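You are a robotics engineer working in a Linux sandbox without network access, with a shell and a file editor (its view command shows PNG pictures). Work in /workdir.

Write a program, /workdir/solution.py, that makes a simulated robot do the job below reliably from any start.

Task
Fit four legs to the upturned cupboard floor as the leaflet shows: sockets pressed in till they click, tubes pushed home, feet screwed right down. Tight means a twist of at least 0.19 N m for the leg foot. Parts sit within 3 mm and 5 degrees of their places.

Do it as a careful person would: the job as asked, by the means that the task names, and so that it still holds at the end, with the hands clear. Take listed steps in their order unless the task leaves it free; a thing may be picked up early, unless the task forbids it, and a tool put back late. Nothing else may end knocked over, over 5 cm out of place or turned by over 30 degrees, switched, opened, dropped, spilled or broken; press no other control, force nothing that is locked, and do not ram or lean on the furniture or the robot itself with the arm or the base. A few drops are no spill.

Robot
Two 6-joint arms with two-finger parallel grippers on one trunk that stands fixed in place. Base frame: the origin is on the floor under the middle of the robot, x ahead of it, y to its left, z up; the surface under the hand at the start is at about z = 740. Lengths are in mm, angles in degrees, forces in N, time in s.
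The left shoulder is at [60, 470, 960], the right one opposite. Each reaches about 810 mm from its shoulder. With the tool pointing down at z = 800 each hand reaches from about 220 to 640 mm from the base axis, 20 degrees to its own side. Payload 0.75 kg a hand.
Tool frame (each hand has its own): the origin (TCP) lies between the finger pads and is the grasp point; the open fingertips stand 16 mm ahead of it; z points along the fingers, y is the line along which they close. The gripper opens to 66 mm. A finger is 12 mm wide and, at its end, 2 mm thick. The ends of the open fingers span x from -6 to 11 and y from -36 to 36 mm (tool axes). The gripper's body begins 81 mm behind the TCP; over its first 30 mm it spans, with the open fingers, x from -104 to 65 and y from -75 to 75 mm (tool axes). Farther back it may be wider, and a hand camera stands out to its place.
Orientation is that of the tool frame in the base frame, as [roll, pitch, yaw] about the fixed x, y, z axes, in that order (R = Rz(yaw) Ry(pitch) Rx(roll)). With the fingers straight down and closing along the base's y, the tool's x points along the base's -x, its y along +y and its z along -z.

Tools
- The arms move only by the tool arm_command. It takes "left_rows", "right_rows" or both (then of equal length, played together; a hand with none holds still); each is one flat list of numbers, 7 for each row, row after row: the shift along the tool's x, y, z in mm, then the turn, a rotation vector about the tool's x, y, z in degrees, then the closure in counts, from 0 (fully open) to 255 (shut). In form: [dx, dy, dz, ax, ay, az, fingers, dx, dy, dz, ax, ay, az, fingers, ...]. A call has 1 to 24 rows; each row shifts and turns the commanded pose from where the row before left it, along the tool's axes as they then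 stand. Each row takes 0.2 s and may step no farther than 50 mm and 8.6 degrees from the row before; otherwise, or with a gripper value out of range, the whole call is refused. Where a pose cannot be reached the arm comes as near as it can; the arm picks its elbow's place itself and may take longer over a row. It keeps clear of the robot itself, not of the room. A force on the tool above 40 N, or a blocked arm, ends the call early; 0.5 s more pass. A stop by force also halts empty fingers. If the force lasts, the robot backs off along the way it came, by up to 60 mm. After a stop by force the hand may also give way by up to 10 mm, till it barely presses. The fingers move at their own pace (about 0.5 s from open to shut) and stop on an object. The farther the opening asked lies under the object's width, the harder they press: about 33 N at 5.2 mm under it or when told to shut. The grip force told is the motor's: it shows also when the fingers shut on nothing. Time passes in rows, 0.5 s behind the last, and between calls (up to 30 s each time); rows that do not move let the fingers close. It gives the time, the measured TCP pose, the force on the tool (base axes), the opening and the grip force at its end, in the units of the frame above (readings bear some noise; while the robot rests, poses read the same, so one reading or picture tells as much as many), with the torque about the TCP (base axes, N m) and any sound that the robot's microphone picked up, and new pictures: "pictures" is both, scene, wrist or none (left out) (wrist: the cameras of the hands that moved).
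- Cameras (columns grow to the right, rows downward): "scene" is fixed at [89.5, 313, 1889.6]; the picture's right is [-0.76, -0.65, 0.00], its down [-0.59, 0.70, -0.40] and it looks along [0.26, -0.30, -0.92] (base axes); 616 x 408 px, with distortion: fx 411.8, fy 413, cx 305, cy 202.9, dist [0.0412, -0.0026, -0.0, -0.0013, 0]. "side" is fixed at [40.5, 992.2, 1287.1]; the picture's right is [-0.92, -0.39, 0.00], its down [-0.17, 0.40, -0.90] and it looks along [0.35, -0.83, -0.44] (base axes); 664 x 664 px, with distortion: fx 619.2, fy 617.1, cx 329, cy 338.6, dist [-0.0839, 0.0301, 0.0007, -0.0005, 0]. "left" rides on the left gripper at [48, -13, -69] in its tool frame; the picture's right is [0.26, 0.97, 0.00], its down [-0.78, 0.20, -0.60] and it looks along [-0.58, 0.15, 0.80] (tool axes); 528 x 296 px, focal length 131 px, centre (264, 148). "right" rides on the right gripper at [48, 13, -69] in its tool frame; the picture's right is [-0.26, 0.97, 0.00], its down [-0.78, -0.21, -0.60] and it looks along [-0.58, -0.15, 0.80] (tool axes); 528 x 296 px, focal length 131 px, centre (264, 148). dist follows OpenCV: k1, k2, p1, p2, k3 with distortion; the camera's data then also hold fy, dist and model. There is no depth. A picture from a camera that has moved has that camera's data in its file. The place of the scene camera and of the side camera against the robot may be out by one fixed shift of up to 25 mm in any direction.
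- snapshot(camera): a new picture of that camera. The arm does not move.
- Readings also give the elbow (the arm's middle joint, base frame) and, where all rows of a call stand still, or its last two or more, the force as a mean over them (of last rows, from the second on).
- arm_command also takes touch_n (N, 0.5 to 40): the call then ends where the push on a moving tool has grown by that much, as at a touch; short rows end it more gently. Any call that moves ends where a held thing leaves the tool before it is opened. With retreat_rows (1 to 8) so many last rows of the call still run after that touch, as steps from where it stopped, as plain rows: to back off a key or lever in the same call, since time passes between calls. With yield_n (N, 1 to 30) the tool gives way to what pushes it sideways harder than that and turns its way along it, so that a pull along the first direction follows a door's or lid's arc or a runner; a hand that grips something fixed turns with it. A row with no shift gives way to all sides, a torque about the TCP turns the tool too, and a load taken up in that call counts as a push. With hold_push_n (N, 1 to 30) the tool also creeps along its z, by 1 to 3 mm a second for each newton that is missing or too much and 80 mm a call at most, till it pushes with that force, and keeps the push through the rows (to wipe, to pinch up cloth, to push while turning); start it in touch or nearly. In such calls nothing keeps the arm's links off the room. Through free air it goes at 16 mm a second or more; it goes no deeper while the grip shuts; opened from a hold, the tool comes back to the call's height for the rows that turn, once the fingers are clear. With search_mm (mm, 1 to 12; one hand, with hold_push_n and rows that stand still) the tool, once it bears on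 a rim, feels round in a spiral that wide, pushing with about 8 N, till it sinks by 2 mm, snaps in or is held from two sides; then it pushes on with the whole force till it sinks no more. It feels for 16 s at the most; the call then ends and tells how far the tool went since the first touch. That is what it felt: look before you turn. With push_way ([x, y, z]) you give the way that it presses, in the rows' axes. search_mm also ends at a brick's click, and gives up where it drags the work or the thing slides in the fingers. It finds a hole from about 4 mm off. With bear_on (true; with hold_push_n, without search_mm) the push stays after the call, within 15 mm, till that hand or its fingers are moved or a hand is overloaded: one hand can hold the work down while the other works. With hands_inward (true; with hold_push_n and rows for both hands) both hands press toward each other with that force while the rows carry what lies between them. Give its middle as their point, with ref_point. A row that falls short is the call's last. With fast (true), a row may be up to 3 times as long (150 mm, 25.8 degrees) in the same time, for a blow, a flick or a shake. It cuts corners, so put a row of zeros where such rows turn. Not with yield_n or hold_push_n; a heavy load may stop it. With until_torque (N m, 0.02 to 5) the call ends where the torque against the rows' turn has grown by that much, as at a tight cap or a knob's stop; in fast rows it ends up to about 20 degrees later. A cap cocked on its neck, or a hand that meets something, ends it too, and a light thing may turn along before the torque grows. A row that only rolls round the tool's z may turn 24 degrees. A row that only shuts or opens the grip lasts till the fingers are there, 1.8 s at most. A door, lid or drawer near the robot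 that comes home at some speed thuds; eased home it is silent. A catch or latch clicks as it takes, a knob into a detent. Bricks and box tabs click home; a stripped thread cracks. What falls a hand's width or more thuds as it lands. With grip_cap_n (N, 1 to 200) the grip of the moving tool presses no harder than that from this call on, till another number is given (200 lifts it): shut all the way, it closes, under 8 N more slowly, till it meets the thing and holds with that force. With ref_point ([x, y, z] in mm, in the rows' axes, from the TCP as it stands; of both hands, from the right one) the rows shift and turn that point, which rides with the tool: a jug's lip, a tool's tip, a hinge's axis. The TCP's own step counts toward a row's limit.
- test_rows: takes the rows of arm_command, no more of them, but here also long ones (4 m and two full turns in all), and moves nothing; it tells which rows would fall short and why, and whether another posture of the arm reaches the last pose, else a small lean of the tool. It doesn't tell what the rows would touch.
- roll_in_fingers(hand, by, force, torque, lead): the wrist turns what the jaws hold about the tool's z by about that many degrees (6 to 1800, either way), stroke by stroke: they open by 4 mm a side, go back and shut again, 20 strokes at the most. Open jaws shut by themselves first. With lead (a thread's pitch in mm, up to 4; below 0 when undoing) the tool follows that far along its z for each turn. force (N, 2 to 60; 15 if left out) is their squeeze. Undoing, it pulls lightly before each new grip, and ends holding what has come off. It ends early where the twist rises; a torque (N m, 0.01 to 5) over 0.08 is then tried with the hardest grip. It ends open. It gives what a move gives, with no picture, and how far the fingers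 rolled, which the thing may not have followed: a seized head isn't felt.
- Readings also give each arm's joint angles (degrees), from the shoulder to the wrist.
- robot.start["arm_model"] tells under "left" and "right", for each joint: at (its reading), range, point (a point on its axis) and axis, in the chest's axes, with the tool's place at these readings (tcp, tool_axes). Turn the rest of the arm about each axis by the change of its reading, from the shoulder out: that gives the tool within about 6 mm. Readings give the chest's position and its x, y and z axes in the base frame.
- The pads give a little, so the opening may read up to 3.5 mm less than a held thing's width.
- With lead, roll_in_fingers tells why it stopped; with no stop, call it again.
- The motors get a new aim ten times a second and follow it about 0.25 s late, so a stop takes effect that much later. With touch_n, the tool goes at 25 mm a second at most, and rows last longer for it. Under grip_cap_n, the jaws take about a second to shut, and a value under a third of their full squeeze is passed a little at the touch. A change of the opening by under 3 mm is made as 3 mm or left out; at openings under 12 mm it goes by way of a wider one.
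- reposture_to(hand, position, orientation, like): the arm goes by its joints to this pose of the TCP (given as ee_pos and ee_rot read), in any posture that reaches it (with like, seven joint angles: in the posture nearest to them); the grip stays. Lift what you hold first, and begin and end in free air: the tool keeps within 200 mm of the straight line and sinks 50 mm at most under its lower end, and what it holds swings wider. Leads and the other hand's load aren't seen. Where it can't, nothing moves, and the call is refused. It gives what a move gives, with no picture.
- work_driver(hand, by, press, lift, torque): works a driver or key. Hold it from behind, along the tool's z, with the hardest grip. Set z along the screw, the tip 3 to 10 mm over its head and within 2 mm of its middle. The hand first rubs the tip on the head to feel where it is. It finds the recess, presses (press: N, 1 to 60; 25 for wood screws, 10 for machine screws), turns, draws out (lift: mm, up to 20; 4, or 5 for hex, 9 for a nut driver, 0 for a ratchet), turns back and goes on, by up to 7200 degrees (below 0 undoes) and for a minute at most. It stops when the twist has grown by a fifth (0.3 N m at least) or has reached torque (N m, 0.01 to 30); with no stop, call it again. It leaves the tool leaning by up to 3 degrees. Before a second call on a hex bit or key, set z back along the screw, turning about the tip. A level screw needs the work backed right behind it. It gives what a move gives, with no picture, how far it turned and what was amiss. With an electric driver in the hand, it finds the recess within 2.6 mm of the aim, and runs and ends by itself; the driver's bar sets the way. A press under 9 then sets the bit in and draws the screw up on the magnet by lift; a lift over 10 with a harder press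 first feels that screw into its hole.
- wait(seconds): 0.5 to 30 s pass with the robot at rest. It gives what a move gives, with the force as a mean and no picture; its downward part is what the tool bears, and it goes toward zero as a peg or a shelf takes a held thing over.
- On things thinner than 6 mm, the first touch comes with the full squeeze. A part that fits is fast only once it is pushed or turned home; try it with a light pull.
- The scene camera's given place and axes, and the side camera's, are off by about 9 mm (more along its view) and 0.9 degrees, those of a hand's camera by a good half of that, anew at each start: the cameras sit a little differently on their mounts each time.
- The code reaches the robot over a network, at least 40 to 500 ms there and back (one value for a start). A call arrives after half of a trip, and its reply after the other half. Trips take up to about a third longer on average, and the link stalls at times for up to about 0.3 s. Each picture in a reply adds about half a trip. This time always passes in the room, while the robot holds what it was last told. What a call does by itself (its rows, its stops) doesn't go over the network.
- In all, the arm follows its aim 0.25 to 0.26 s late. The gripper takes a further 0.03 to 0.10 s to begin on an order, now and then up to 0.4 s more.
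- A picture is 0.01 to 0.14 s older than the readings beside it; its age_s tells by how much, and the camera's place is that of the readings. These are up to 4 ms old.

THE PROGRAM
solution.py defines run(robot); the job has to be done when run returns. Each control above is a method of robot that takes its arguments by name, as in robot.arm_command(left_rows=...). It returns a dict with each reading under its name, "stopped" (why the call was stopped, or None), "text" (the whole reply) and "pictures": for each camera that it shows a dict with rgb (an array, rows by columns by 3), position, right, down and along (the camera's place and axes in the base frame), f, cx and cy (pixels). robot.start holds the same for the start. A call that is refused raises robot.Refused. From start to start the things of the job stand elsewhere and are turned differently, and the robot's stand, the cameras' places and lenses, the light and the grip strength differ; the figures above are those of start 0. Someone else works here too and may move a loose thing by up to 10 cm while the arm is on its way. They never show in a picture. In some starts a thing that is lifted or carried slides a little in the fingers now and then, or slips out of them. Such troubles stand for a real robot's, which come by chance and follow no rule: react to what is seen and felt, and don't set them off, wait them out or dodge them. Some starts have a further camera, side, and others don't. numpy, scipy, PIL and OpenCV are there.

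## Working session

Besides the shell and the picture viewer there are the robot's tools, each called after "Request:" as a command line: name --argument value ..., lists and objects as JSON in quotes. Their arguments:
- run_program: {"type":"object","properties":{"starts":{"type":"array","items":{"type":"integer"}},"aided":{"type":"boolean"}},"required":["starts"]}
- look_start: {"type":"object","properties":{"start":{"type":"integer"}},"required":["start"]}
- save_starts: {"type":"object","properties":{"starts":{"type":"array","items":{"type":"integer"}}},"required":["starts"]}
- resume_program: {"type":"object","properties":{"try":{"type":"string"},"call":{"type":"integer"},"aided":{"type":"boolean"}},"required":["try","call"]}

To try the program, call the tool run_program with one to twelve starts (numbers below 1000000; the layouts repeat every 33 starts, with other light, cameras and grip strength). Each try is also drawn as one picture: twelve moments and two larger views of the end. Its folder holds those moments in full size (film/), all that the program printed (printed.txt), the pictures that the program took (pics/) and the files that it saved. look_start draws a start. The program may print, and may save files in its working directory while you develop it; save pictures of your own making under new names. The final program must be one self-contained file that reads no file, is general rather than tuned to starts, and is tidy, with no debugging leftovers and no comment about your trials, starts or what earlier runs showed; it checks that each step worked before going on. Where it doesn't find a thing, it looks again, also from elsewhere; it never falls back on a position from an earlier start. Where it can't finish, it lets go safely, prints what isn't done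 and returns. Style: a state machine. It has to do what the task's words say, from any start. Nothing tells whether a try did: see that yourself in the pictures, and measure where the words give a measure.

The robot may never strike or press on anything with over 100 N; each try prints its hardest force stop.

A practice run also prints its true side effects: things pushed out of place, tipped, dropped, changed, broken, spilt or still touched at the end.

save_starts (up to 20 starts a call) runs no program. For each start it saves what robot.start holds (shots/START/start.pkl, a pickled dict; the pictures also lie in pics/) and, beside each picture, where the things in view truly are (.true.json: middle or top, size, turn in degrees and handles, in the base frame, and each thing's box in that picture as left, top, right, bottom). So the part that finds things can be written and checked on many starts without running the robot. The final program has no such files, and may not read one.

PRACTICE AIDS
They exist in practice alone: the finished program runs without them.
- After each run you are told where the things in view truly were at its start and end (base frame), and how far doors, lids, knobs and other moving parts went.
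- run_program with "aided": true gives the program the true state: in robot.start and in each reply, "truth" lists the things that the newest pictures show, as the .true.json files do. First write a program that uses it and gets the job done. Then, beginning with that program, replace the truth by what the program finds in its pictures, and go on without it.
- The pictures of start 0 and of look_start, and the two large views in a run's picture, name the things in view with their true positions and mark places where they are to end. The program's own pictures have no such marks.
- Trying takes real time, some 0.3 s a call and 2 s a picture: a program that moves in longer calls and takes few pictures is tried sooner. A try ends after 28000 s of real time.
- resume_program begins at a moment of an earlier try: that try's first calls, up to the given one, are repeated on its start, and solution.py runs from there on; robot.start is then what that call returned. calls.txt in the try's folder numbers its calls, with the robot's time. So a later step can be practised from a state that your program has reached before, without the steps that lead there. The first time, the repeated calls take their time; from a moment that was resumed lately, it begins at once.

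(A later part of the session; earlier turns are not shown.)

View /workdir/v/a.png

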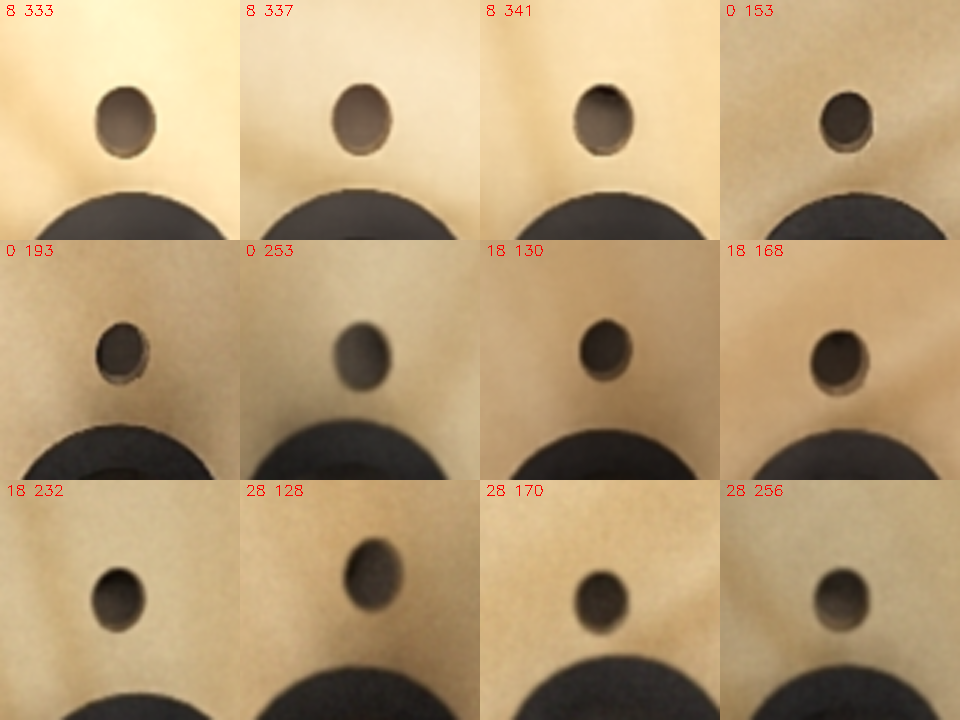

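```bash
cd /workdir; cat src/a_geometry.py src/b_kinematics.py src/c_view.py
```

```text
"""Fits four legs (socket, tube, foot) to an upturned cupboard floor with two soft arms.

The scene camera maps the table, the hand cameras calibrate the arms on the panel and guide
every grasp and insertion, and a state machine works through the steps of the leaflet.
Lengths are in mm, angles in degrees, forces in N; poses are 4 x 4 matrices in the base frame.
"""
import collections
import contextlib
import enum
import functools
import itertools
from dataclasses import dataclass, field, replace

import cv2
import numpy as np
from scipy.ndimage import map_coordinates
from scipy.optimize import least_squares
from scipy.spatial.transform import Rotation

# ---------------------------------------------------------------------------------------------
# Sizes of the things
# ---------------------------------------------------------------------------------------------

TABLE_Z = 740.0
BOARD_Z = 758.0
LIP_Z = 776.0
RACK_Z = 756.0

# The panel's frame has its origin in the middle of the board's top, with the lip towards -y.
BOARD_HALF = np.array([130.0, 200.0])
LIP_WIDTH = 22.0
HOLE_RADIUS = 7.0
HOLES = np.array([[-85.0, 145.0], [-85.0, -145.0], [85.0, 145.0], [85.0, -145.0]])

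# Each part is a stack of cylinders (radius, from, to) along its axis, from its middle; a hole is a disc.
SHAPES = {
    "hole": np.array([[HOLE_RADIUS, -0.1, 0.1]]),
    "socket": np.array([[7.0, -20.5, -7.5], [29.0, -7.5, -2.5], [20.0, -2.5, 20.5]]),
    "tube": np.array([[15.0, -60.0, -37.0], [17.0, -37.0, 60.0]]),
    "foot": np.array([[21.5, -20.5, 10.5], [28.0, 10.5, 20.5]]),
}
KINDS = ("socket", "tube", "foot")
FITTED_Z = {"hole": BOARD_Z, "socket": 765.5, "tube": 823.0, "foot": 878.0}

UP = np.array([0.0, 0.0, 1.0])


# ---------------------------------------------------------------------------------------------
# Geometry
# ---------------------------------------------------------------------------------------------

def unit(v):
    v = np.asarray(v, float)
    return v / (np.linalg.norm(v, axis=-1, keepdims=True) + 1e-12)


def heading(angle):
    return np.array([np.cos(np.radians(angle)), np.sin(np.radians(angle)), 0.0])


def rot_z(angle):
    c, s = np.cos(np.radians(angle)), np.sin(np.radians(angle))
    return np.array([[c, -s, 0.0], [s, c, 0.0], [0.0, 0.0, 1.0]])


def rot_y(angle):
    c, s = np.cos(np.radians(angle)), np.sin(np.radians(angle))
    return np.array([[c, 0.0, s], [0.0, 1.0, 0.0], [-s, 0.0, c]])


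def from_rotvec(vector):
    return cv2.Rodrigues(np.radians(np.asarray(vector, float)))[0]


def to_rotvec(rotation):
    return Rotation.from_matrix(rotation).as_rotvec(degrees=True)


def angle_between(a, b):
    return np.degrees(np.arccos(np.clip(unit(a) @ unit(b), -1, 1)))


def turn_onto(a, b):
    """The least rotation that takes direction a to direction b."""
    normal = np.cross(a, b)
    if np.linalg.norm(normal) < 1e-9:
        normal = np.cross(a, [1.0, 0.1, 0.0])
    return from_rotvec(unit(normal) * angle_between(a, b))


def pose(rotation=None, position=(0, 0, 0)):
    matrix = np.eye(4)
    if rotation is not None:
        matrix[:3, :3] = rotation
    matrix[:3, 3] = position
    return matrix


def inverse(frame):
    return pose(frame[:3, :3].T, -frame[:3, :3].T @ frame[:3, 3])


def transform(frame, points):
    return np.asarray(points, float) @ frame[:3, :3].T + frame[:3, 3]


def shifted(frame, offset):
    return pose(frame[:3, :3], frame[:3, 3] + offset)


def about(pivot, rotation, offset=0.0):
    """The motion that turns about a pivot and then shifts."""
    return pose(rotation, pivot - rotation @ pivot + offset)


def yaw_of(frame):
    return np.degrees(np.arctan2(frame[1, 0], frame[0, 0]))


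def flat_pose(x, y, z, yaw):
    return pose(rot_z(yaw), (x, y, z))


def box_corners(low, high):
    return np.array(list(itertools.product(*zip(low, high))), float)


# ---------------------------------------------------------------------------------------------
# Arm kinematics and the shape of the hand
# ---------------------------------------------------------------------------------------------

UPPER_ARM, FOREARM, WRIST_TO_TCP = 305.85, 300.0, 199.72
ELBOW_OFFSET = 11.27
FULL_OPENING = 66.0
FINGERTIP_Z = 15.5


def forward(shoulder, q):
    """The tool's pose at these joint angles."""
    plane = rot_z(q[0])
    forearm = plane @ rot_y(q[1] + q[2])
    tool = forearm @ rot_z(q[3]) @ rot_y(q[4]) @ rot_z(q[5])
    elbow = shoulder + plane @ rot_y(q[1] + ELBOW_OFFSET)[:, 2] * UPPER_ARM
    return pose(tool, elbow + forearm[:, 2] * FOREARM + tool[:, 2] * WRIST_TO_TCP)


def backward(shoulder, tool):
    """The joint angles for a tool pose, elbow up; a pose out of reach gives a straight arm."""
    wrist = tool[:3, 3] - tool[:3, 2] * WRIST_TO_TCP - shoulder
    swing = np.degrees(np.arctan2(wrist[1], wrist[0]))
    cosine = (wrist @ wrist - UPPER_ARM ** 2 - FOREARM ** 2) / (2 * UPPER_ARM * FOREARM)
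    bend = np.arccos(np.clip(cosine, -1, 1))
    lift = np.degrees(np.arctan2(np.hypot(wrist[0], wrist[1]), wrist[2])
                      - np.arctan2(FOREARM * np.sin(bend), UPPER_ARM + FOREARM * np.cos(bend)))
    bend = np.degrees(bend)
    rest = (rot_z(swing) @ rot_y(lift + bend)).T @ tool[:3, :3]
    hand = np.degrees([np.arctan2(rest[1, 2], rest[0, 2]), np.arccos(np.clip(rest[2, 2], -1, 1)),
                       np.arctan2(rest[2, 1], -rest[2, 0])])
    return np.array([swing, lift - ELBOW_OFFSET, bend + ELBOW_OFFSET, *hand])


def joint_torques(shoulder, q, force):
    """The joint torques (N m) with which the tool exerts a force."""
    here = forward(shoulder, q)[:3, 3]
    moved = np.array([forward(shoulder, q + step)[:3, 3] for step in np.eye(6) * 0.01])
    return (moved - here) @ force / np.radians(0.01) / 1000


def tool_down(azimuth, lean=0.0):
    """Fingers down, tips leaning towards the azimuth, the camera on the other side."""
    return rot_z(azimuth) @ rot_y(180.0 - lean)


def finger_corners(opening, side, margin=0.0):
    """The corners of one finger in the tool's frame."""
    inner = opening / 2 - margin
    corners = []
    for z, x_low, x_high, thickness in ((FINGERTIP_Z + margin, -5, 6, 3), (-62, -27, 29, 27)):
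        for x in (x_low - margin, x_high + margin):
            corners += [(x, side * y, z) for y in (inner, inner + thickness + 2 * margin)]
    return np.array(corners, float)


RAIL = box_corners((-40, -76, -110), (30, 76, -76))


# ---------------------------------------------------------------------------------------------
# Pictures
# ---------------------------------------------------------------------------------------------

RED, YELLOW = 0, 1

# A blurred edge is steepest this many pixels towards its darker side.
BLUR_BIAS = 0.3


def camera_pose(picture):
    """The camera's pose as the robot gives it."""
    left, _, right = np.linalg.svd(np.array([picture[k] for k in ("right", "down", "along")], float).T)
    return pose(left @ right, picture["position"])


def yellowness(rgb, bright):
    """A measure that is higher on the board than on the table, the floor or the table's orange rim."""
    warm, yellow = np.log(rgb[..., 0] / rgb[..., 1]), np.log(rgb[..., 1] / rgb[..., 2])
    orange = np.maximum(warm - np.median(warm[bright]) - 0.05, 0)
    background = np.percentile(yellow[bright & (orange == 0)], 85) - 0.16
    weight = np.minimum(orange / 0.25, 1) ** 2
    return (1 - weight) * (yellow - 1.5 * orange) + weight * background


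class View:
    """A picture without distortion, with the pose of its camera and its colour cues."""

    def __init__(self, picture, camera):
        self.camera = camera
        self.focal = np.array([picture["f"], picture.get("fy", picture["f"])])
        self.centre = np.array([picture["cx"], picture["cy"]]) - 0.5
        rgb = np.asarray(picture["rgb"], np.float32)
        self.size = rgb.shape[:2]
        self.blocked = np.zeros(self.size, np.uint8)
        if picture.get("dist") is not None:
            matrix = np.array([[self.focal[0], 0, self.centre[0]], [0, self.focal[1], self.centre[1]], [0, 0, 1]])
            lens = np.array(picture["dist"], float)
            rgb = cv2.undistort(rgb, matrix, lens)
            self.blocked[cv2.undistort(np.ones(self.size, np.float32), matrix, lens) < 0.99] = 1
        self.rgb = cv2.GaussianBlur(rgb, (0, 0), 0.6) + 4.0
        self.log = np.log(self.rgb + 4.0)
        red = self.rgb[..., 0] / np.percentile(self.rgb[..., 0], 85)
        self.channels = [red, 3.0 * yellowness(self.rgb, red > 0.7)]

    @property
    def eye(self):
        return self.camera[:3, 3]

    def local(self, points):
        return (np.asarray(points, float) - self.eye) @ self.camera[:3, :3]

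    def project(self, points):
        """Pixels of points; those behind the camera fall far outside the picture."""
        local = self.local(points)
        pixels = local[..., :2] / np.maximum(local[..., 2:], 1.0) * self.focal + self.centre
        return np.where(local[..., 2:] > 1.0, pixels, -1e4)

    def rays(self, pixels):
        flat = (pixels - self.centre) / self.focal
        return np.concatenate([flat, np.ones_like(flat[..., :1])], -1) @ self.camera[:3, :3].T

    def sample(self, image, pixels, outside=np.nan):
        return map_coordinates(image, [pixels[..., 1], pixels[..., 0]], order=1, cval=outside, output=float)

    def cues(self, edges, pixels):
        """For each outline point, the values of its own channel at the pixels given for it."""
        values = np.zeros(pixels.shape[:-1])
        for index, image in enumerate(self.channels):
            values[edges.channel == index] = self.sample(image, pixels[edges.channel == index])
        return values

    def paint(self, mask, corners, value=1):
        """Fills the outline of a convex solid, as far as it lies in front of the camera."""
        local = self.local(corners)
        front, back = local[local[:, 2] > 3.0], local[local[:, 2] <= 3.0]
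        if not len(front):
            return mask
        if len(back):
            a, b = np.repeat(front, len(back), 0), np.tile(back, (len(front), 1))
            front = np.vstack([front, a + (b - a) * ((a[:, 2] - 3.0) / (a[:, 2] - b[:, 2]))[:, None]])
        pixels = front[:, :2] / front[:, 2:] * self.focal + self.centre
        cv2.fillConvexPoly(mask, cv2.convexHull(np.round(pixels * 8).astype(np.int32)), value, cv2.LINE_8, 3)
        return mask

    def mask(self, solids, grow=0):
        """Where the solids are in the picture, grown by some pixels."""
        mask = np.zeros(self.size, np.uint8)
        for corners in solids:
            self.paint(mask, corners)
        return cv2.dilate(mask, np.ones((2 * grow + 1,) * 2, np.uint8)) if grow else mask

    def block_hand(self, tool, opening, margin):
        solids = [finger_corners(opening, side, margin) for side in (-1, 1)] + [RAIL]
        self.blocked |= self.mask([transform(tool, corners) for corners in solids], grow=1)

    def from_above(self, image, grid):
        """An image laid over a grid of points; nan where the camera does not see them."""
        pixels = self.project(grid)
        seen = self.sample(self.blocked, pixels, 1.0) == 0
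        return np.where(seen, self.sample(image, pixels), np.nan)


def level_grid(frame, x_range, y_range, step):
    """Points of a frame's xy plane; x runs along the first axis."""
    x, y = np.meshgrid(np.arange(*x_range, step), np.arange(*y_range, step), indexing="ij")
    return transform(frame, np.stack([x, y, np.zeros_like(x)], -1))


def best_match(layers, grid, template, angles, allowed=None):
    """Where and how turned a template (a function of x and y that gives weights) fits best."""
    step = np.linalg.norm(grid[1, 0] - grid[0, 0])
    offsets = level_grid(pose(), (-300, 300 + step / 2), (-300, 300 + step / 2), step)
    layers = [np.nan_to_num(layer).astype(np.float32) for layer in layers]
    best = (-np.inf, None, None)
    for angle in angles:
        local = offsets @ rot_z(angle)
        score = sum(cv2.filter2D(layer, -1, weights.astype(np.float32), borderType=cv2.BORDER_CONSTANT)
                    for layer, weights in zip(layers, template(local[..., 0], local[..., 1])))
        if allowed is not None:
            score = np.where(allowed, score, -np.inf)
        index = np.unravel_index(np.argmax(score), score.shape)
        if score[index] > best[0]:
            best = (score[index], grid[index], angle)
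    return best[0] * step ** 2, best[1], best[2]


# ---------------------------------------------------------------------------------------------
# Fitting models to the edges in pictures
# ---------------------------------------------------------------------------------------------

@dataclass
class Edges:
    """Points of a model's outline; across each normal the picture's channel should rise."""
    points: np.ndarray
    normals: np.ndarray
    channel: np.ndarray

    @staticmethod
    def along(view, points, tangents, uphill, channel, busy):
        """Keeps those of the points that are in plain sight; uphill is a direction in the picture."""
        pixels = view.project(points)
        direction = view.project(points + 0.1 * tangents) - pixels
        normals = unit(np.stack([-direction[:, 1], direction[:, 0]], -1))
        normals *= np.sign(np.sum(normals * uphill, -1, keepdims=True))
        keep = (view.sample(busy, pixels, 1.0) == 0) & (np.abs(normals).sum(-1) > 0)
        return Edges(points[keep], normals[keep], np.full(keep.sum(), channel))

    @staticmethod
    def join(pieces):
        return Edges(*(np.concatenate(column) for column in
                       zip(*((e.points, e.normals, e.channel) for e in pieces))))

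    def only(self, keep):
        return Edges(self.points[keep], self.normals[keep], self.channel[keep])


@dataclass
class Fit:
    """A fitted pose, the share of the outline that the pictures confirm, and its information."""
    frame: np.ndarray
    found: int
    share: float
    information: np.ndarray


def find_steps(view, edges, reach):
    """For each outline point the pixel of the clearest rise within reach, and whether there is one."""
    pixels = view.project(edges.points)
    offsets = np.arange(-reach - 1.5, reach + 1.51, 0.5)
    lines = pixels[:, None] + edges.normals[:, None] * offsets[None, :, None]
    values = view.cues(edges, lines)
    rise = np.nan_to_num(values[:, 4:] - values[:, :-4], nan=-1.0)
    offsets = offsets[2:-2]
    peak = np.argmax(rise * (1 - 0.4 * (offsets / (reach + 1)) ** 2), axis=1)
    inner = np.clip(peak, 1, len(offsets) - 2)
    rows = np.arange(len(peak))
    before, top, after = (rise[rows, inner + k] for k in (-1, 0, 1))
    shift = offsets[inner] + np.clip(0.25 * (before - after) / np.minimum(before - 2 * top + after, -1e-6), -0.5, 0.5)
    return pixels + edges.normals * (shift[:, None] + BLUR_BIAS), (peak == inner) & (top > 0.06)


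def align(views, outline, frame, pivot, spread, reaches, axes=np.eye(3)):
    """Moves a model until its outline lies on the pictures' edges.

    outline(view, frame) gives the model's Edges. The model may turn about the pivot and shift by
    about spread (degrees about, then mm along the axes).
    """
    scale = np.kron(np.eye(2), axes.T) / np.asarray(spread, float)[:, None]
    prior = scale.T @ scale
    twist = np.zeros(6)
    errors, expected, information = np.zeros(0), 0, np.zeros((6, 6))
    for reach in reaches:
        motion = about(pivot, from_rotvec(twist[:3]), twist[3:])
        slopes, errors, expected = [np.zeros((0, 6))], [np.zeros(0)], 0
        for view in views:
            edges = outline(view, motion @ frame)
            if not len(edges.points):
                continue
            expected += len(edges.points)
            steps, found = find_steps(view, edges, reach)
            edges, steps = edges.only(found), steps[found]
            local = view.local(edges.points)
            across = edges.normals * view.focal / local[:, 2:]
            pull = np.c_[across, -np.sum(across * local[:, :2], 1) / local[:, 2]] @ view.camera[:3, :3].T
            slopes.append(np.c_[np.radians(np.cross(edges.points - pivot - twist[3:], pull)), pull])
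            errors.append(np.sum((steps - view.project(edges.points)) * edges.normals, 1))
        slopes, errors = np.vstack(slopes), np.concatenate(errors)
        change = np.zeros(6)
        for width in np.array([0.6, 0.4, 0.25, 0.2, 0.2]) * max(reach, 2.5):
            weights = 1 / (1 + ((errors - slopes @ change) / width) ** 2)
            information = (slopes.T * weights) @ slopes
            change = np.linalg.solve(information + prior, (slopes.T * weights) @ errors - prior @ twist)
        twist = twist + change
        errors = errors - slopes @ change
    found = int(np.sum(np.abs(errors) < 1.0))
    return Fit(about(pivot, from_rotvec(twist[:3]), twist[3:]) @ frame, found, found / max(expected, 1), information)


# ---------------------------------------------------------------------------------------------
# The panel
# ---------------------------------------------------------------------------------------------

def panel_edges(view, panel, busy):
    """The edges of the board, the lip and the holes, as this camera sees them."""
    eye = transform(inverse(panel), view.eye)
    low, top = TABLE_Z - BOARD_Z, LIP_Z - BOARD_Z
    (x, y), lip = BOARD_HALF, -BOARD_HALF[1] - LIP_WIDTH
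    lines = [((-x, -y + 12), (-x, y - 3), low if eye[0] < -x else 0, (1, 0), YELLOW),
             ((x, -y + 12), (x, y - 3), low if eye[0] > x else 0, (-1, 0), YELLOW),
             ((-x + 3, y), (x - 3, y), low if eye[1] > y else 0, (0, -1), YELLOW),
             ((-x + 8, -y), (x - 8, -y), 0 if eye[1] > -y else top, (0, 1), RED)]
    if eye[1] - lip < 0.7 * eye[2]:
        lines.append(((-x + 8, lip), (x - 8, lip), low if eye[1] < lip else top, (0, -1), RED))
    curves = []
    for start, end, z, uphill, channel in lines:
        points = np.linspace((*start, z), (*end, z), int(np.linalg.norm(np.subtract(end, start)) / 4))
        curves.append((points, unit(points[1] - points[0]), np.array([*uphill, 0.0]), channel))
    ring = np.array([heading(a) for a in range(0, 360, 30)])
    curves += [((*hole, 0) + HOLE_RADIUS * ring, np.cross(UP, ring), ring, RED) for hole in HOLES]
    pieces = []
    for points, tangents, uphill, channel in curves:
        world = transform(panel, points)
        uphill = view.project(transform(panel, points + 0.1 * uphill)) - view.project(world)
        pieces.append(Edges.along(view, world, tangents @ panel[:3, :3].T, uphill, channel, busy))
    return Edges.join(pieces)


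def panel_support(view, panel, busy):
    """How well a view confirms the panel's place (0 to 1), in the direction in which it does so least."""
    edges = panel_edges(view, panel, busy)
    pixels = view.project(edges.points)
    inner, outer = (view.cues(edges, pixels + side * 2.5 * edges.normals) for side in (1, -1))
    found = inner - outer > 0.14
    weights = [np.sum((view.project(edges.points + way) - pixels) * edges.normals, 1) ** 2 for way in panel[:3, :2].T]
    return min(weight[found].sum() / (weight.sum() + 1.0) for weight in weights)


def panel_template(x, y):
    def within(margin):
        return (np.abs(x) < BOARD_HALF[0] + margin) & (np.abs(y) < BOARD_HALF[1] + margin)
    lip = (np.abs(x) < BOARD_HALF[0]) & (np.abs(y + BOARD_HALF[1] + LIP_WIDTH / 2) < LIP_WIDTH / 2)
    return [1.0 * within(0) + 1.0 * (within(0) & ~within(-30)) - 2.0 * (within(32) & ~within(0)), 2.0 * lip]


def search_panel(view, guess, reach, turn):
    """Finds the panel roughly, by its yellow board and its blue lip, near a guessed pose."""
    grid = level_grid(guess, (-reach - 170, reach + 170), (-reach - 250, reach + 250), 5.0)
    red, green, blue = (view.from_above(view.log[..., k], grid) for k in range(3))
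    if np.isfinite(red).sum() < 500:
        return guess
    bright = red > np.nanpercentile(red, 80) - 0.45
    yellow = green - blue
    split = np.mean(np.percentile(yellow[bright], [20, 90]))
    board = np.where(bright & (red - green < 0.35), np.clip((yellow - split) / 0.05, -1, 1), 0.0)
    lip = ~bright & (blue - red > np.median((blue - red)[bright]) + 0.35)
    allowed = np.linalg.norm(grid - guess[:3, 3], axis=-1) <= reach
    _, middle, angle = best_match([board, lip], grid, panel_template, np.arange(-turn, turn + 0.1, 3.0), allowed)
    return pose(guess[:3, :3] @ rot_z(angle), middle)


def align_panel(view, guess, doubt, tight=1.0):
    """Fits the panel in a hand camera's picture, trying start points up to doubt mm from the guess."""
    def outline(v, frame):
        return panel_edges(v, frame, v.blocked)

    pivot = np.array([*view.eye[:2], BOARD_Z])
    spread = np.array([4, 4, 4, 15, 15, 10])
    steps = np.arange(-doubt, doubt + 1, 20)
    fits = [align([view], outline, shifted(guess, (x, y, 0)), pivot, spread * tight, (8, 6, 4, 3))
            for x in steps for y in steps]
    best = max(fits, key=lambda fit: fit.found * fit.share)
    return align([view], outline, best.frame, pivot, spread, (3, 2, 2))
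```

```bash
cd /workdir; cat src/d_parts.py src/g_arm.py
```

```text
# ---------------------------------------------------------------------------------------------
# The parts
# ---------------------------------------------------------------------------------------------

CIRCLE = np.array([heading(a) for a in np.arange(0, 360, 7.5)])


@dataclass(eq=False)
class Part:
    """A socket, tube or foot; its frame's z runs along its axis, upward when it is fitted."""
    kind: str
    frame: np.ndarray

    @property
    def centre(self):
        return self.frame[:3, 3]

    @property
    def axis(self):
        return self.frame[:3, 2]

    @property
    def tilt(self):
        return angle_between(self.axis, UP)

    def moved(self, motion):
        return Part(self.kind, motion @ self.frame)

    def solids(self, margin=0.0):
        """For each of its cylinders, points around both ends."""
        return [transform(self.frame, np.vstack([CIRCLE[::2] * (radius + margin) + UP * z
                                                 for z in (low - margin, high + margin)]))
                for radius, low, high in SHAPES[self.kind]]

    def points(self):
        return np.vstack(self.solids())

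    def distance(self, points):
        """How far points are from the part's surface; negative inside."""
        local = transform(inverse(self.frame), points)
        radius, low, high = SHAPES[self.kind].T
        sideways = np.hypot(local[..., 0], local[..., 1])[..., None] - radius
        lengthways = np.maximum(low - local[..., 2:], local[..., 2:] - high)
        outside = np.hypot(np.maximum(sideways, 0), np.maximum(lengthways, 0))
        return np.min(outside + np.minimum(np.maximum(sideways, lengthways), 0), axis=-1)

    def covers(self, view, pixels):
        """Whether the rays of these pixels meet the part."""
        origin = transform(inverse(self.frame), view.eye)
        rays = view.rays(pixels) @ self.frame[:3, :3]
        radius, low, high = SHAPES[self.kind].T
        flat = np.sum(rays[:, :2] ** 2, 1, keepdims=True) + 1e-12
        nearest = -(rays[:, :2] @ origin[:2])[:, None] / flat
        square = nearest ** 2 - (origin[:2] @ origin[:2] - radius ** 2) / flat
        half = np.sqrt(np.maximum(square, 0))
        ends = (np.stack([low, high])[:, None] - origin[2]) / (rays[:, 2:] + 1e-12)
        return np.any(np.maximum(nearest - half, ends.min(0)) < np.minimum(nearest + half, ends.max(0)), axis=1)

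    def edges(self, view, busy):
        """The part's outline against a lighter background."""
        eye = transform(inverse(self.frame), view.eye)
        away, towards = np.hypot(eye[0], eye[1]), np.degrees(np.arctan2(eye[1], eye[0]))
        points, tangents, middles = [], [], []
        for radius, low, high in SHAPES[self.kind]:
            count = len(points)
            for z in (low, high):
                points.append(CIRCLE * radius + UP * z)
                tangents.append(np.cross(UP, CIRCLE))
            if away > radius:
                heights = np.arange(low + 1.5, high, 3.0)[:, None] * UP
                for side in (-1, 1):
                    points.append(radius * heading(towards + side * np.degrees(np.arccos(radius / away))) + heights)
                    tangents.append(np.tile(UP, (len(heights), 1)))
            middles += [np.tile(UP * (low + high) / 2, (len(p), 1)) for p in points[count:]]
        points, middles = (transform(self.frame, np.vstack(p)) for p in (points, middles))
        edges = Edges.along(view, points, np.vstack(tangents) @ self.frame[:3, :3].T,
                            view.project(points) - view.project(middles), RED, busy)
        pixels = view.project(edges.points)
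        return edges.only(~self.covers(view, pixels + 0.4 * edges.normals)
                          & ~self.covers(view, pixels + 2.0 * edges.normals))


def standing(kind, x, y, z):
    return Part(kind, pose(None, (x, y, z)))


def resting(kind, tilt, direction, place):
    """A part that is tilted towards a direction and has its lowest point at the place's height."""
    part = Part(kind, pose(rot_z(direction) @ rot_y(tilt)))
    return Part(kind, shifted(part.frame, place - UP * part.points()[:, 2].min()))


def motion_between(old, new):
    """The least motion that takes one pose of a part to another."""
    return about(old.centre, turn_onto(old.axis, new.axis), new.centre - old.centre)


def outline_of(things):
    return [solid for thing in things for solid in thing.solids()]


def align_part(views, part, others, spread, reaches, axes=np.eye(3), floor=-np.inf):
    """Fits a part's outline, leaving out what is sunk in a floor or has other dark things by it."""
    busy = {id(view): view.blocked | view.mask(others, grow=3) for view in views}

    def outline(view, frame):
        edges = Part(part.kind, frame).edges(view, busy[id(view)])
        return edges.only(edges.points[:, 2] > floor - 3)

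    return align(views, outline, part.frame, part.centre, spread, reaches, axes)


# ---------------------------------------------------------------------------------------------
# What is known of the table and the things on it
# ---------------------------------------------------------------------------------------------

@dataclass(eq=False)
class Box:
    """A block between two corners in a frame."""
    frame: np.ndarray
    low: np.ndarray
    high: np.ndarray

    def solids(self, margin=0.0):
        return [transform(self.frame, box_corners(np.subtract(self.low, margin), np.add(self.high, margin)))]

    def distance(self, points):
        local = transform(inverse(self.frame), points)
        beyond = np.maximum(self.low - local, local - self.high)
        return np.linalg.norm(np.maximum(beyond, 0), axis=-1) + np.minimum(beyond.max(-1), 0)

    def lies_under(self, points, margin=0.0):
        local = transform(inverse(self.frame), points)
        return np.maximum(self.low - local, local - self.high)[..., :2].max(-1) < margin


ROBOT_DECK = Box(pose(), (-250, -650, 700), (174, 650, 835))


def board_of(panel):
    return Box(panel, (*-BOARD_HALF, TABLE_Z - BOARD_Z), (*BOARD_HALF, 0.0))


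def lip_of(panel):
    x, y = BOARD_HALF
    return Box(panel, (-x, -y - LIP_WIDTH, TABLE_Z - BOARD_Z), (x, -y, LIP_Z - BOARD_Z))


@dataclass
class World:
    """The panel's pose, the table's outline, the fixed things, and the loose and fitted parts.

    strokes counts the turns given to each foot, seated and tight hold the legs whose feet have got
    so far, and mishaps the tool poses at which something went wrong.
    """
    panel: np.ndarray
    table: np.ndarray
    racks: list = field(default_factory=list)
    leaflets: list = field(default_factory=list)
    loose: list = field(default_factory=list)
    legs: list = field(default_factory=lambda: [[] for _ in HOLES])
    strokes: collections.Counter = field(default_factory=collections.Counter)
    seated: set = field(default_factory=set)
    tight: set = field(default_factory=set)
    mishaps: list = field(default_factory=list)

    def hole(self, index, z=BOARD_Z):
        return transform(self.panel, (*HOLES[index], z - BOARD_Z))

    def corner_way(self, index):
        """The direction from a hole to its corner of the panel."""
        return self.panel[:3, :3] @ unit((*np.sign(HOLES[index]), 0.0))

    def on_seat(self, part):
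        """Whether a loose part stands in or on a seat."""
        return part.tilt < 15 and any(np.linalg.norm((part.centre - self.hole(k))[:2]) < 7 for k in range(len(HOLES)))

    def like(self, part):
        """The loose part that is about where and as this one is, or None."""
        for other in self.loose:
            if (other.kind == part.kind and np.linalg.norm(other.centre - part.centre) < 12
                    and angle_between(other.axis, part.axis) < 12):
                return other
        return None

    def missing(self):
        """How many parts are not accounted for."""
        counts = collections.Counter(part.kind for part in self.parts())
        return sum(max(0, len(HOLES) - counts[kind]) for kind in KINDS)

    def tasks(self):
        """What is still to be done, as (kind, hole), in the order of the leaflet."""
        return [(kind, hole) for kind in KINDS for hole, leg in enumerate(self.legs)
                if kind not in leg or (kind == "foot" and hole not in self.tight)]

    def fitted(self):
        return [standing(kind, *self.hole(index, FITTED_Z[kind]))
                for index, leg in enumerate(self.legs) for kind in leg]

    def blocks(self):
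        return [board_of(self.panel), lip_of(self.panel), ROBOT_DECK] + self.racks + self.leaflets

    def parts(self, but=None):
        """All parts, but for the one that is at the place of the given part."""
        return [part for part in self.fitted() + self.loose if not (but and np.linalg.norm(part.centre - but.centre) < 15)]

    def inside_table(self, points):
        """How far points are inside the table's outline."""
        along = unit(np.roll(self.table, -1, 0) - self.table)
        inward = np.cross(UP, along)
        return np.min(np.asarray(points) @ inward.T - np.sum(inward * self.table, 1), axis=-1)

    def floor(self, point):
        """The height of the surface under a point."""
        if board_of(self.panel).lies_under(point):
            return BOARD_Z
        return RACK_Z if any(rack.lies_under(point) for rack in self.racks) else TABLE_Z


# ---------------------------------------------------------------------------------------------
# Moving an arm
# ---------------------------------------------------------------------------------------------

# What the microphone tells when a socket clicks in and when it is levered out.
CLICK, UNCLICK = "snap", "pop"


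class Trouble(Exception):
    """A step did not go as planned."""


class Stopped(Trouble):
    """The robot ended a move early."""


class Arm:
    """Steers one arm in its joints, making up for their play, sag and softness.

    aim holds the joint angles of the commanded pose and q the measured ones. A joint follows its
    aim only once the friction is overcome; sense tells which way each one was last drawn.
    """

    PLAY = np.array([0.6, 1.1, 1.0, 0.25, 0.4, 0.6])
    SAG = np.array([0.0, -0.9, -0.3, 0.0, 0.0, 0.0])
    STIFFNESS = np.array([1.4, 4.1, 4.1, 1.5, 1.5, 1.0])

    def __init__(self, robot, side):
        self.robot, self.side = robot, side
        self.sign = 1 if side == "left" else -1
        self.shoulder = np.add(robot.start["chest position"], robot.start["arm_model"][side]["point"][1])
        self.held, self.closure, self.sound = None, 0, None
        self.read(robot.start)
        mount = inverse(forward(self.shoulder, self.q)) @ camera_pose(robot.start["pictures"][side])
        self.calibration = Calibration(self.shoulder, mount)
        self.aim, self.sense, self.slack = self.q.copy(), np.zeros(6), np.zeros(6)

    @property
    def tool(self):
        return self.calibration.tool(self.q)

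    @property
    def load(self):
        """The held part in the base frame."""
        return self.held.moved(self.tool)

    @property
    def tip(self):
        """The lower end of the held part in the tool's frame."""
        return transform(self.held.frame, UP * SHAPES[self.held.kind][0, 1])

    @property
    def grips(self):
        return self.closure == 255 and self.opening > 20

    def tool_for(self, target):
        """The nearest tool pose in which the held part is at a target."""
        return motion_between(self.load, target) @ self.tool

    def read(self, reply):
        def value(name):
            return reply[f"{self.side}_{name}"]
        rotation = Rotation.from_euler("xyz", value("ee_rot"), degrees=True).as_matrix()
        self.q = backward(self.shoulder, pose(rotation, value("ee_pos")))
        self.force = np.array(reply.get(f"{self.side}_mean force", value("wrist_force")))
        self.opening, self.readings = value("finger_gap"), value("joint angles")
        for sound in (CLICK, UNCLICK):
            if sound in str(reply.get("heard", "")):
                self.sound = sound

    def send(self, rows, **options):
        reply = self.robot.arm_command(**{f"{self.side}_rows": [float(x) for x in np.ravel(rows)]}, **options)
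        self.read(reply)
        if "stopped in row" in (reply["stopped"] or ""):
            self.aim, self.sense, self.slack = self.q.copy(), np.zeros(6), self.SAG
            raise Stopped(reply["stopped"])
        if self.held and not self.grips:
            raise Trouble(f"the {self.held.kind} slipped out of the {self.side} hand")
        return reply

    def rows_to(self, goal, step):
        """Rows that take the aim to the goal, evenly in the joints and at most step mm apart."""
        rolling = np.abs(goal - self.aim)[:5].max() < 1e-6
        for count in itertools.count(1):
            frames = [forward(self.shoulder, q) for q in np.linspace(self.aim, goal, count + 1)]
            moves = [inverse(a) @ b for a, b in zip(frames, frames[1:])]
            rows = np.array([[*move[:3, 3], *to_rotvec(move[:3, :3]), self.closure] for move in moves])
            if (np.linalg.norm(rows[:, :3], axis=1).max() <= step
                    and np.linalg.norm(rows[:, 3:6], axis=1).max() <= (23.0 if rolling else 8.4)):
                break
        if rolling:
            rows[:, :5] = 0.0
        self.aim = np.array(goal)
        return list(rows)

    def follow(self, aims, step, rest=1, **options):
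        """Plays a series of aims and then some rows at rest."""
        rows = [row for aim in aims for row in self.rows_to(aim, step)] + [[0] * 6 + [self.closure]] * rest
        while len(rows) > 24:
            self.send(rows[:22])
            rows = rows[22:]
        return self.send(rows, **options)

    def anchor(self):
        """Makes the robot's commanded pose equal to the aim; for use in free air."""
        frame = forward(self.shoulder, self.aim)
        angles = Rotation.from_matrix(frame[:3, :3]).as_euler("xyz", degrees=True)
        self.read(self.robot.reposture_to(hand=self.side, position=frame[:3, 3].tolist(),
                                          orientation=angles.tolist(), like=list(self.readings)))

    def travel(self, route):
        """Goes through free air by way of some postures."""
        self.follow([q + self.SAG for q in route], 32 if self.held else 45)
        self.sense, self.slack = np.zeros(6), self.SAG

    def sense_for(self, q, way):
        change = self.calibration.joints(shifted(self.calibration.tool(q), 10 * unit(way))) - q
        return np.where(change < -0.03, -1.0, 1.0)

    def turn_round(self, changes):
        """How far the aims have to move before the joints follow these changes."""
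        sense = np.where(np.abs(changes) > 0.1, np.sign(changes), self.sense)
        taken_up = (sense - self.sense) * self.PLAY / 2
        self.sense, self.slack = sense, self.slack + taken_up
        return taken_up

    def hook(self, target, sense):
        """Moves the joints to a target so that each arrives in the given sense."""
        error = target - self.q
        ahead = error * sense
        hooked = (self.sense != sense) | (ahead < -0.06)
        unknown = self.PLAY * (self.sense != sense) * np.where(self.sense == 0, 0.3, 0.8)
        goal = self.aim + np.where(hooked | (ahead > 0), error, 0) + sense * unknown
        start = np.where(hooked & (ahead < 1.6 * self.PLAY), goal - sense * 1.6 * self.PLAY, self.aim)
        shares = ([0, 0] if np.any(start != self.aim) else []) + [0.45, 0.75, 0.92, 1]
        self.follow([start + (goal - start) * share for share in shares], 12)
        self.sense = sense

    def trim(self, tip, offset):
        """Shifts a point of the tool a little by the wrist joints alone, which have the least play."""
        here = transform(self.tool, tip)
        slopes = [transform(self.calibration.tool(self.q + step), tip) - here for step in np.eye(6)[3:5]]
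        changes = np.r_[0, 0, 0, np.linalg.lstsq(np.transpose(slopes), offset, rcond=None)[0], 0]
        self.follow([self.aim + changes + self.turn_round(changes) / 2], 12, rest=2)

    def settle(self, tool, way=-UP, tip=(0, 0, 0), tolerance=1.0):
        """Brings a point of the tool onto its line of approach, with the play taken up for that way."""
        target = self.calibration.joints(tool)
        sense = self.sense_for(target, way)
        for _ in range(5):
            miss = transform(self.tool, tip) - transform(tool, tip)
            along = miss @ unit(way)
            aside = miss - along * unit(way)
            if (not np.array_equal(sense[:3], self.sense[:3]) or np.linalg.norm(aside) > 3.2 or abs(along) > 4.0
                    or angle_between(self.tool[:3, 2], tool[:3, 2]) > 1.5):
                self.hook(target, sense)
            elif np.linalg.norm(aside) > tolerance:
                self.trim(tip, -aside)
            else:
                break
        self.slack = self.aim - self.q

    def advance(self, offset, step=4.0, force=(0, 0, 0)):
        """Shifts the tool a short way in a straight line, on which it builds up a force."""
        here, count = self.tool, int(np.ceil(np.linalg.norm(offset) / 15))
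        changes = [self.calibration.joints(shifted(here, np.multiply(offset, k / count))) - self.q
                   + self.give(force) * k / count for k in range(1, count + 1)]
        taken_up = self.turn_round(changes[-1])
        self.follow([self.aim + taken_up + change for change in [0] + changes], step)

    def advance_to(self, tool, way, stage, tip=(0, 0, 0), tolerance=1.5):
        """Steers a point of the tool to its place in stages, until it is there or held up; gives the miss."""
        def miss():
            return transform(tool, tip) - transform(self.tool, tip)

        behind, friction = 0.0, np.clip(self.force[2], 3.0, 6.0)
        for _ in range(16):
            rest = miss() @ way
            if rest < 1.5 or behind > 18.0 or self.force[2] > friction + 6.0:
                break
            length = rest / np.ceil(rest / stage)
            self.advance(way * length)
            behind += miss() @ way - (rest - length)
            aside = miss() - (miss() @ way) * way
            if self.force[2] < friction + 2.5 and np.linalg.norm(aside) > tolerance:
                self.trim(tip, aside)
        return np.linalg.norm(miss())

    def lower(self, distance):
        """Goes straight down until the tool is held up, so far at the most."""
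        self.advance_to(shifted(self.tool, -UP * distance), -UP, 5.0, tolerance=np.inf)

    def stir(self, angle):
        """Swings the wrist in a spiral, out to an angle and back."""
        turns = np.linspace(0, 1, 23)[1:]
        radii = angle * np.interp(turns, (0, 0.1, 0.55, 0.85, 1), (0, 0.5, 1, 1, 0))
        swings = [(0, 0, 0, *heading(1100 * turn)[:2] * radius, 0) for turn, radius in zip(turns, radii)]
        self.follow(self.aim + np.array(swings), 12, rest=2)

    def give(self, force, q=None):
        """How far the aim has to lead the joints for the tool to exert a force."""
        return joint_torques(self.shoulder, self.q if q is None else q, force) / self.STIFFNESS

    def press(self, *levels, until=None):
        """Presses straight down until the force reads each level in turn, or until a sound is heard."""
        start, lead = self.tool, self.give(-UP)
        for newtons in np.repeat(levels, 3):
            missing = min(newtons - self.force[2], 38.0 - np.linalg.norm(self.force))
            if missing > 2.0 and not (until and self.sound == until):
                exerted = lead @ (self.aim - self.q - self.slack) / (lead @ lead)
                sunk = self.calibration.joints(shifted(start, UP * (self.tool[2, 3] - start[2, 3])))
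                goal = sunk + self.slack + lead * (exerted + 0.9 * missing)
                self.follow(np.linspace(self.aim, goal, 4)[1:], 6, rest=2)

    def shove(self, newtons):
        """Adds a short push to a press; the robot's force limit ends it."""
        with contextlib.suppress(Stopped):
            self.follow([self.aim + self.give(-UP * newtons)], 50)

    def drag(self, goal, force):
        """Draws the tool to a place in stages, each of which makes up for the last, while it exerts a force."""
        start = self.tool[:3, 3]
        way, length = unit(goal - start), np.linalg.norm(goal - start)
        for done in [*np.arange(22, length - 10, 28), *[length] * 4]:
            offset = start + way * done - self.tool[:3, 3]
            if offset @ way > 2.0:
                self.advance(offset, 5, force)
                force = 0 * force

    def relax(self):
        """Takes all load off the tool without moving it."""
        self.follow([self.q + self.slack - self.sense * self.PLAY / 2], 6)
        self.slack = self.slack - self.sense * self.PLAY / 2
        self.sense = np.zeros(6)

    def roll(self, angle):
        self.follow([self.aim + (0, 0, 0, 0, 0, angle)], 1, rest=2)

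    def twist(self, angle, torque):
        """Rolls from a slack wrist; tells whether the torque grew by so much before the angle was made."""
        self.roll(self.q[5] - self.aim[5])
        try:
            self.follow([self.aim + (0, 0, 0, 0, 0, share * angle) for share in (0.2, 0.4, 0.6, 0.8, 1)], 1, rest=2,
                        until_torque=torque)
        except Stopped as stop:
            if "torque grew" in str(stop):
                return True
            raise
        return False

    def rest(self):
        self.follow([], 0, rest=2)

    def open(self, opening=FULL_OPENING):
        self.held = None
        self.closure = int(round(255 * (1 - opening / FULL_OPENING)))
        self.rest()

    def shut(self):
        self.closure = 255
        self.rest()

    def picture(self):
        return self.follow([], 0, pictures="wrist")["pictures"][self.side]

    def look(self):
        view = View(self.picture(), self.calibration.camera(self.q))
        view.block_hand(self.tool, self.opening, 1.5)
        return view
```

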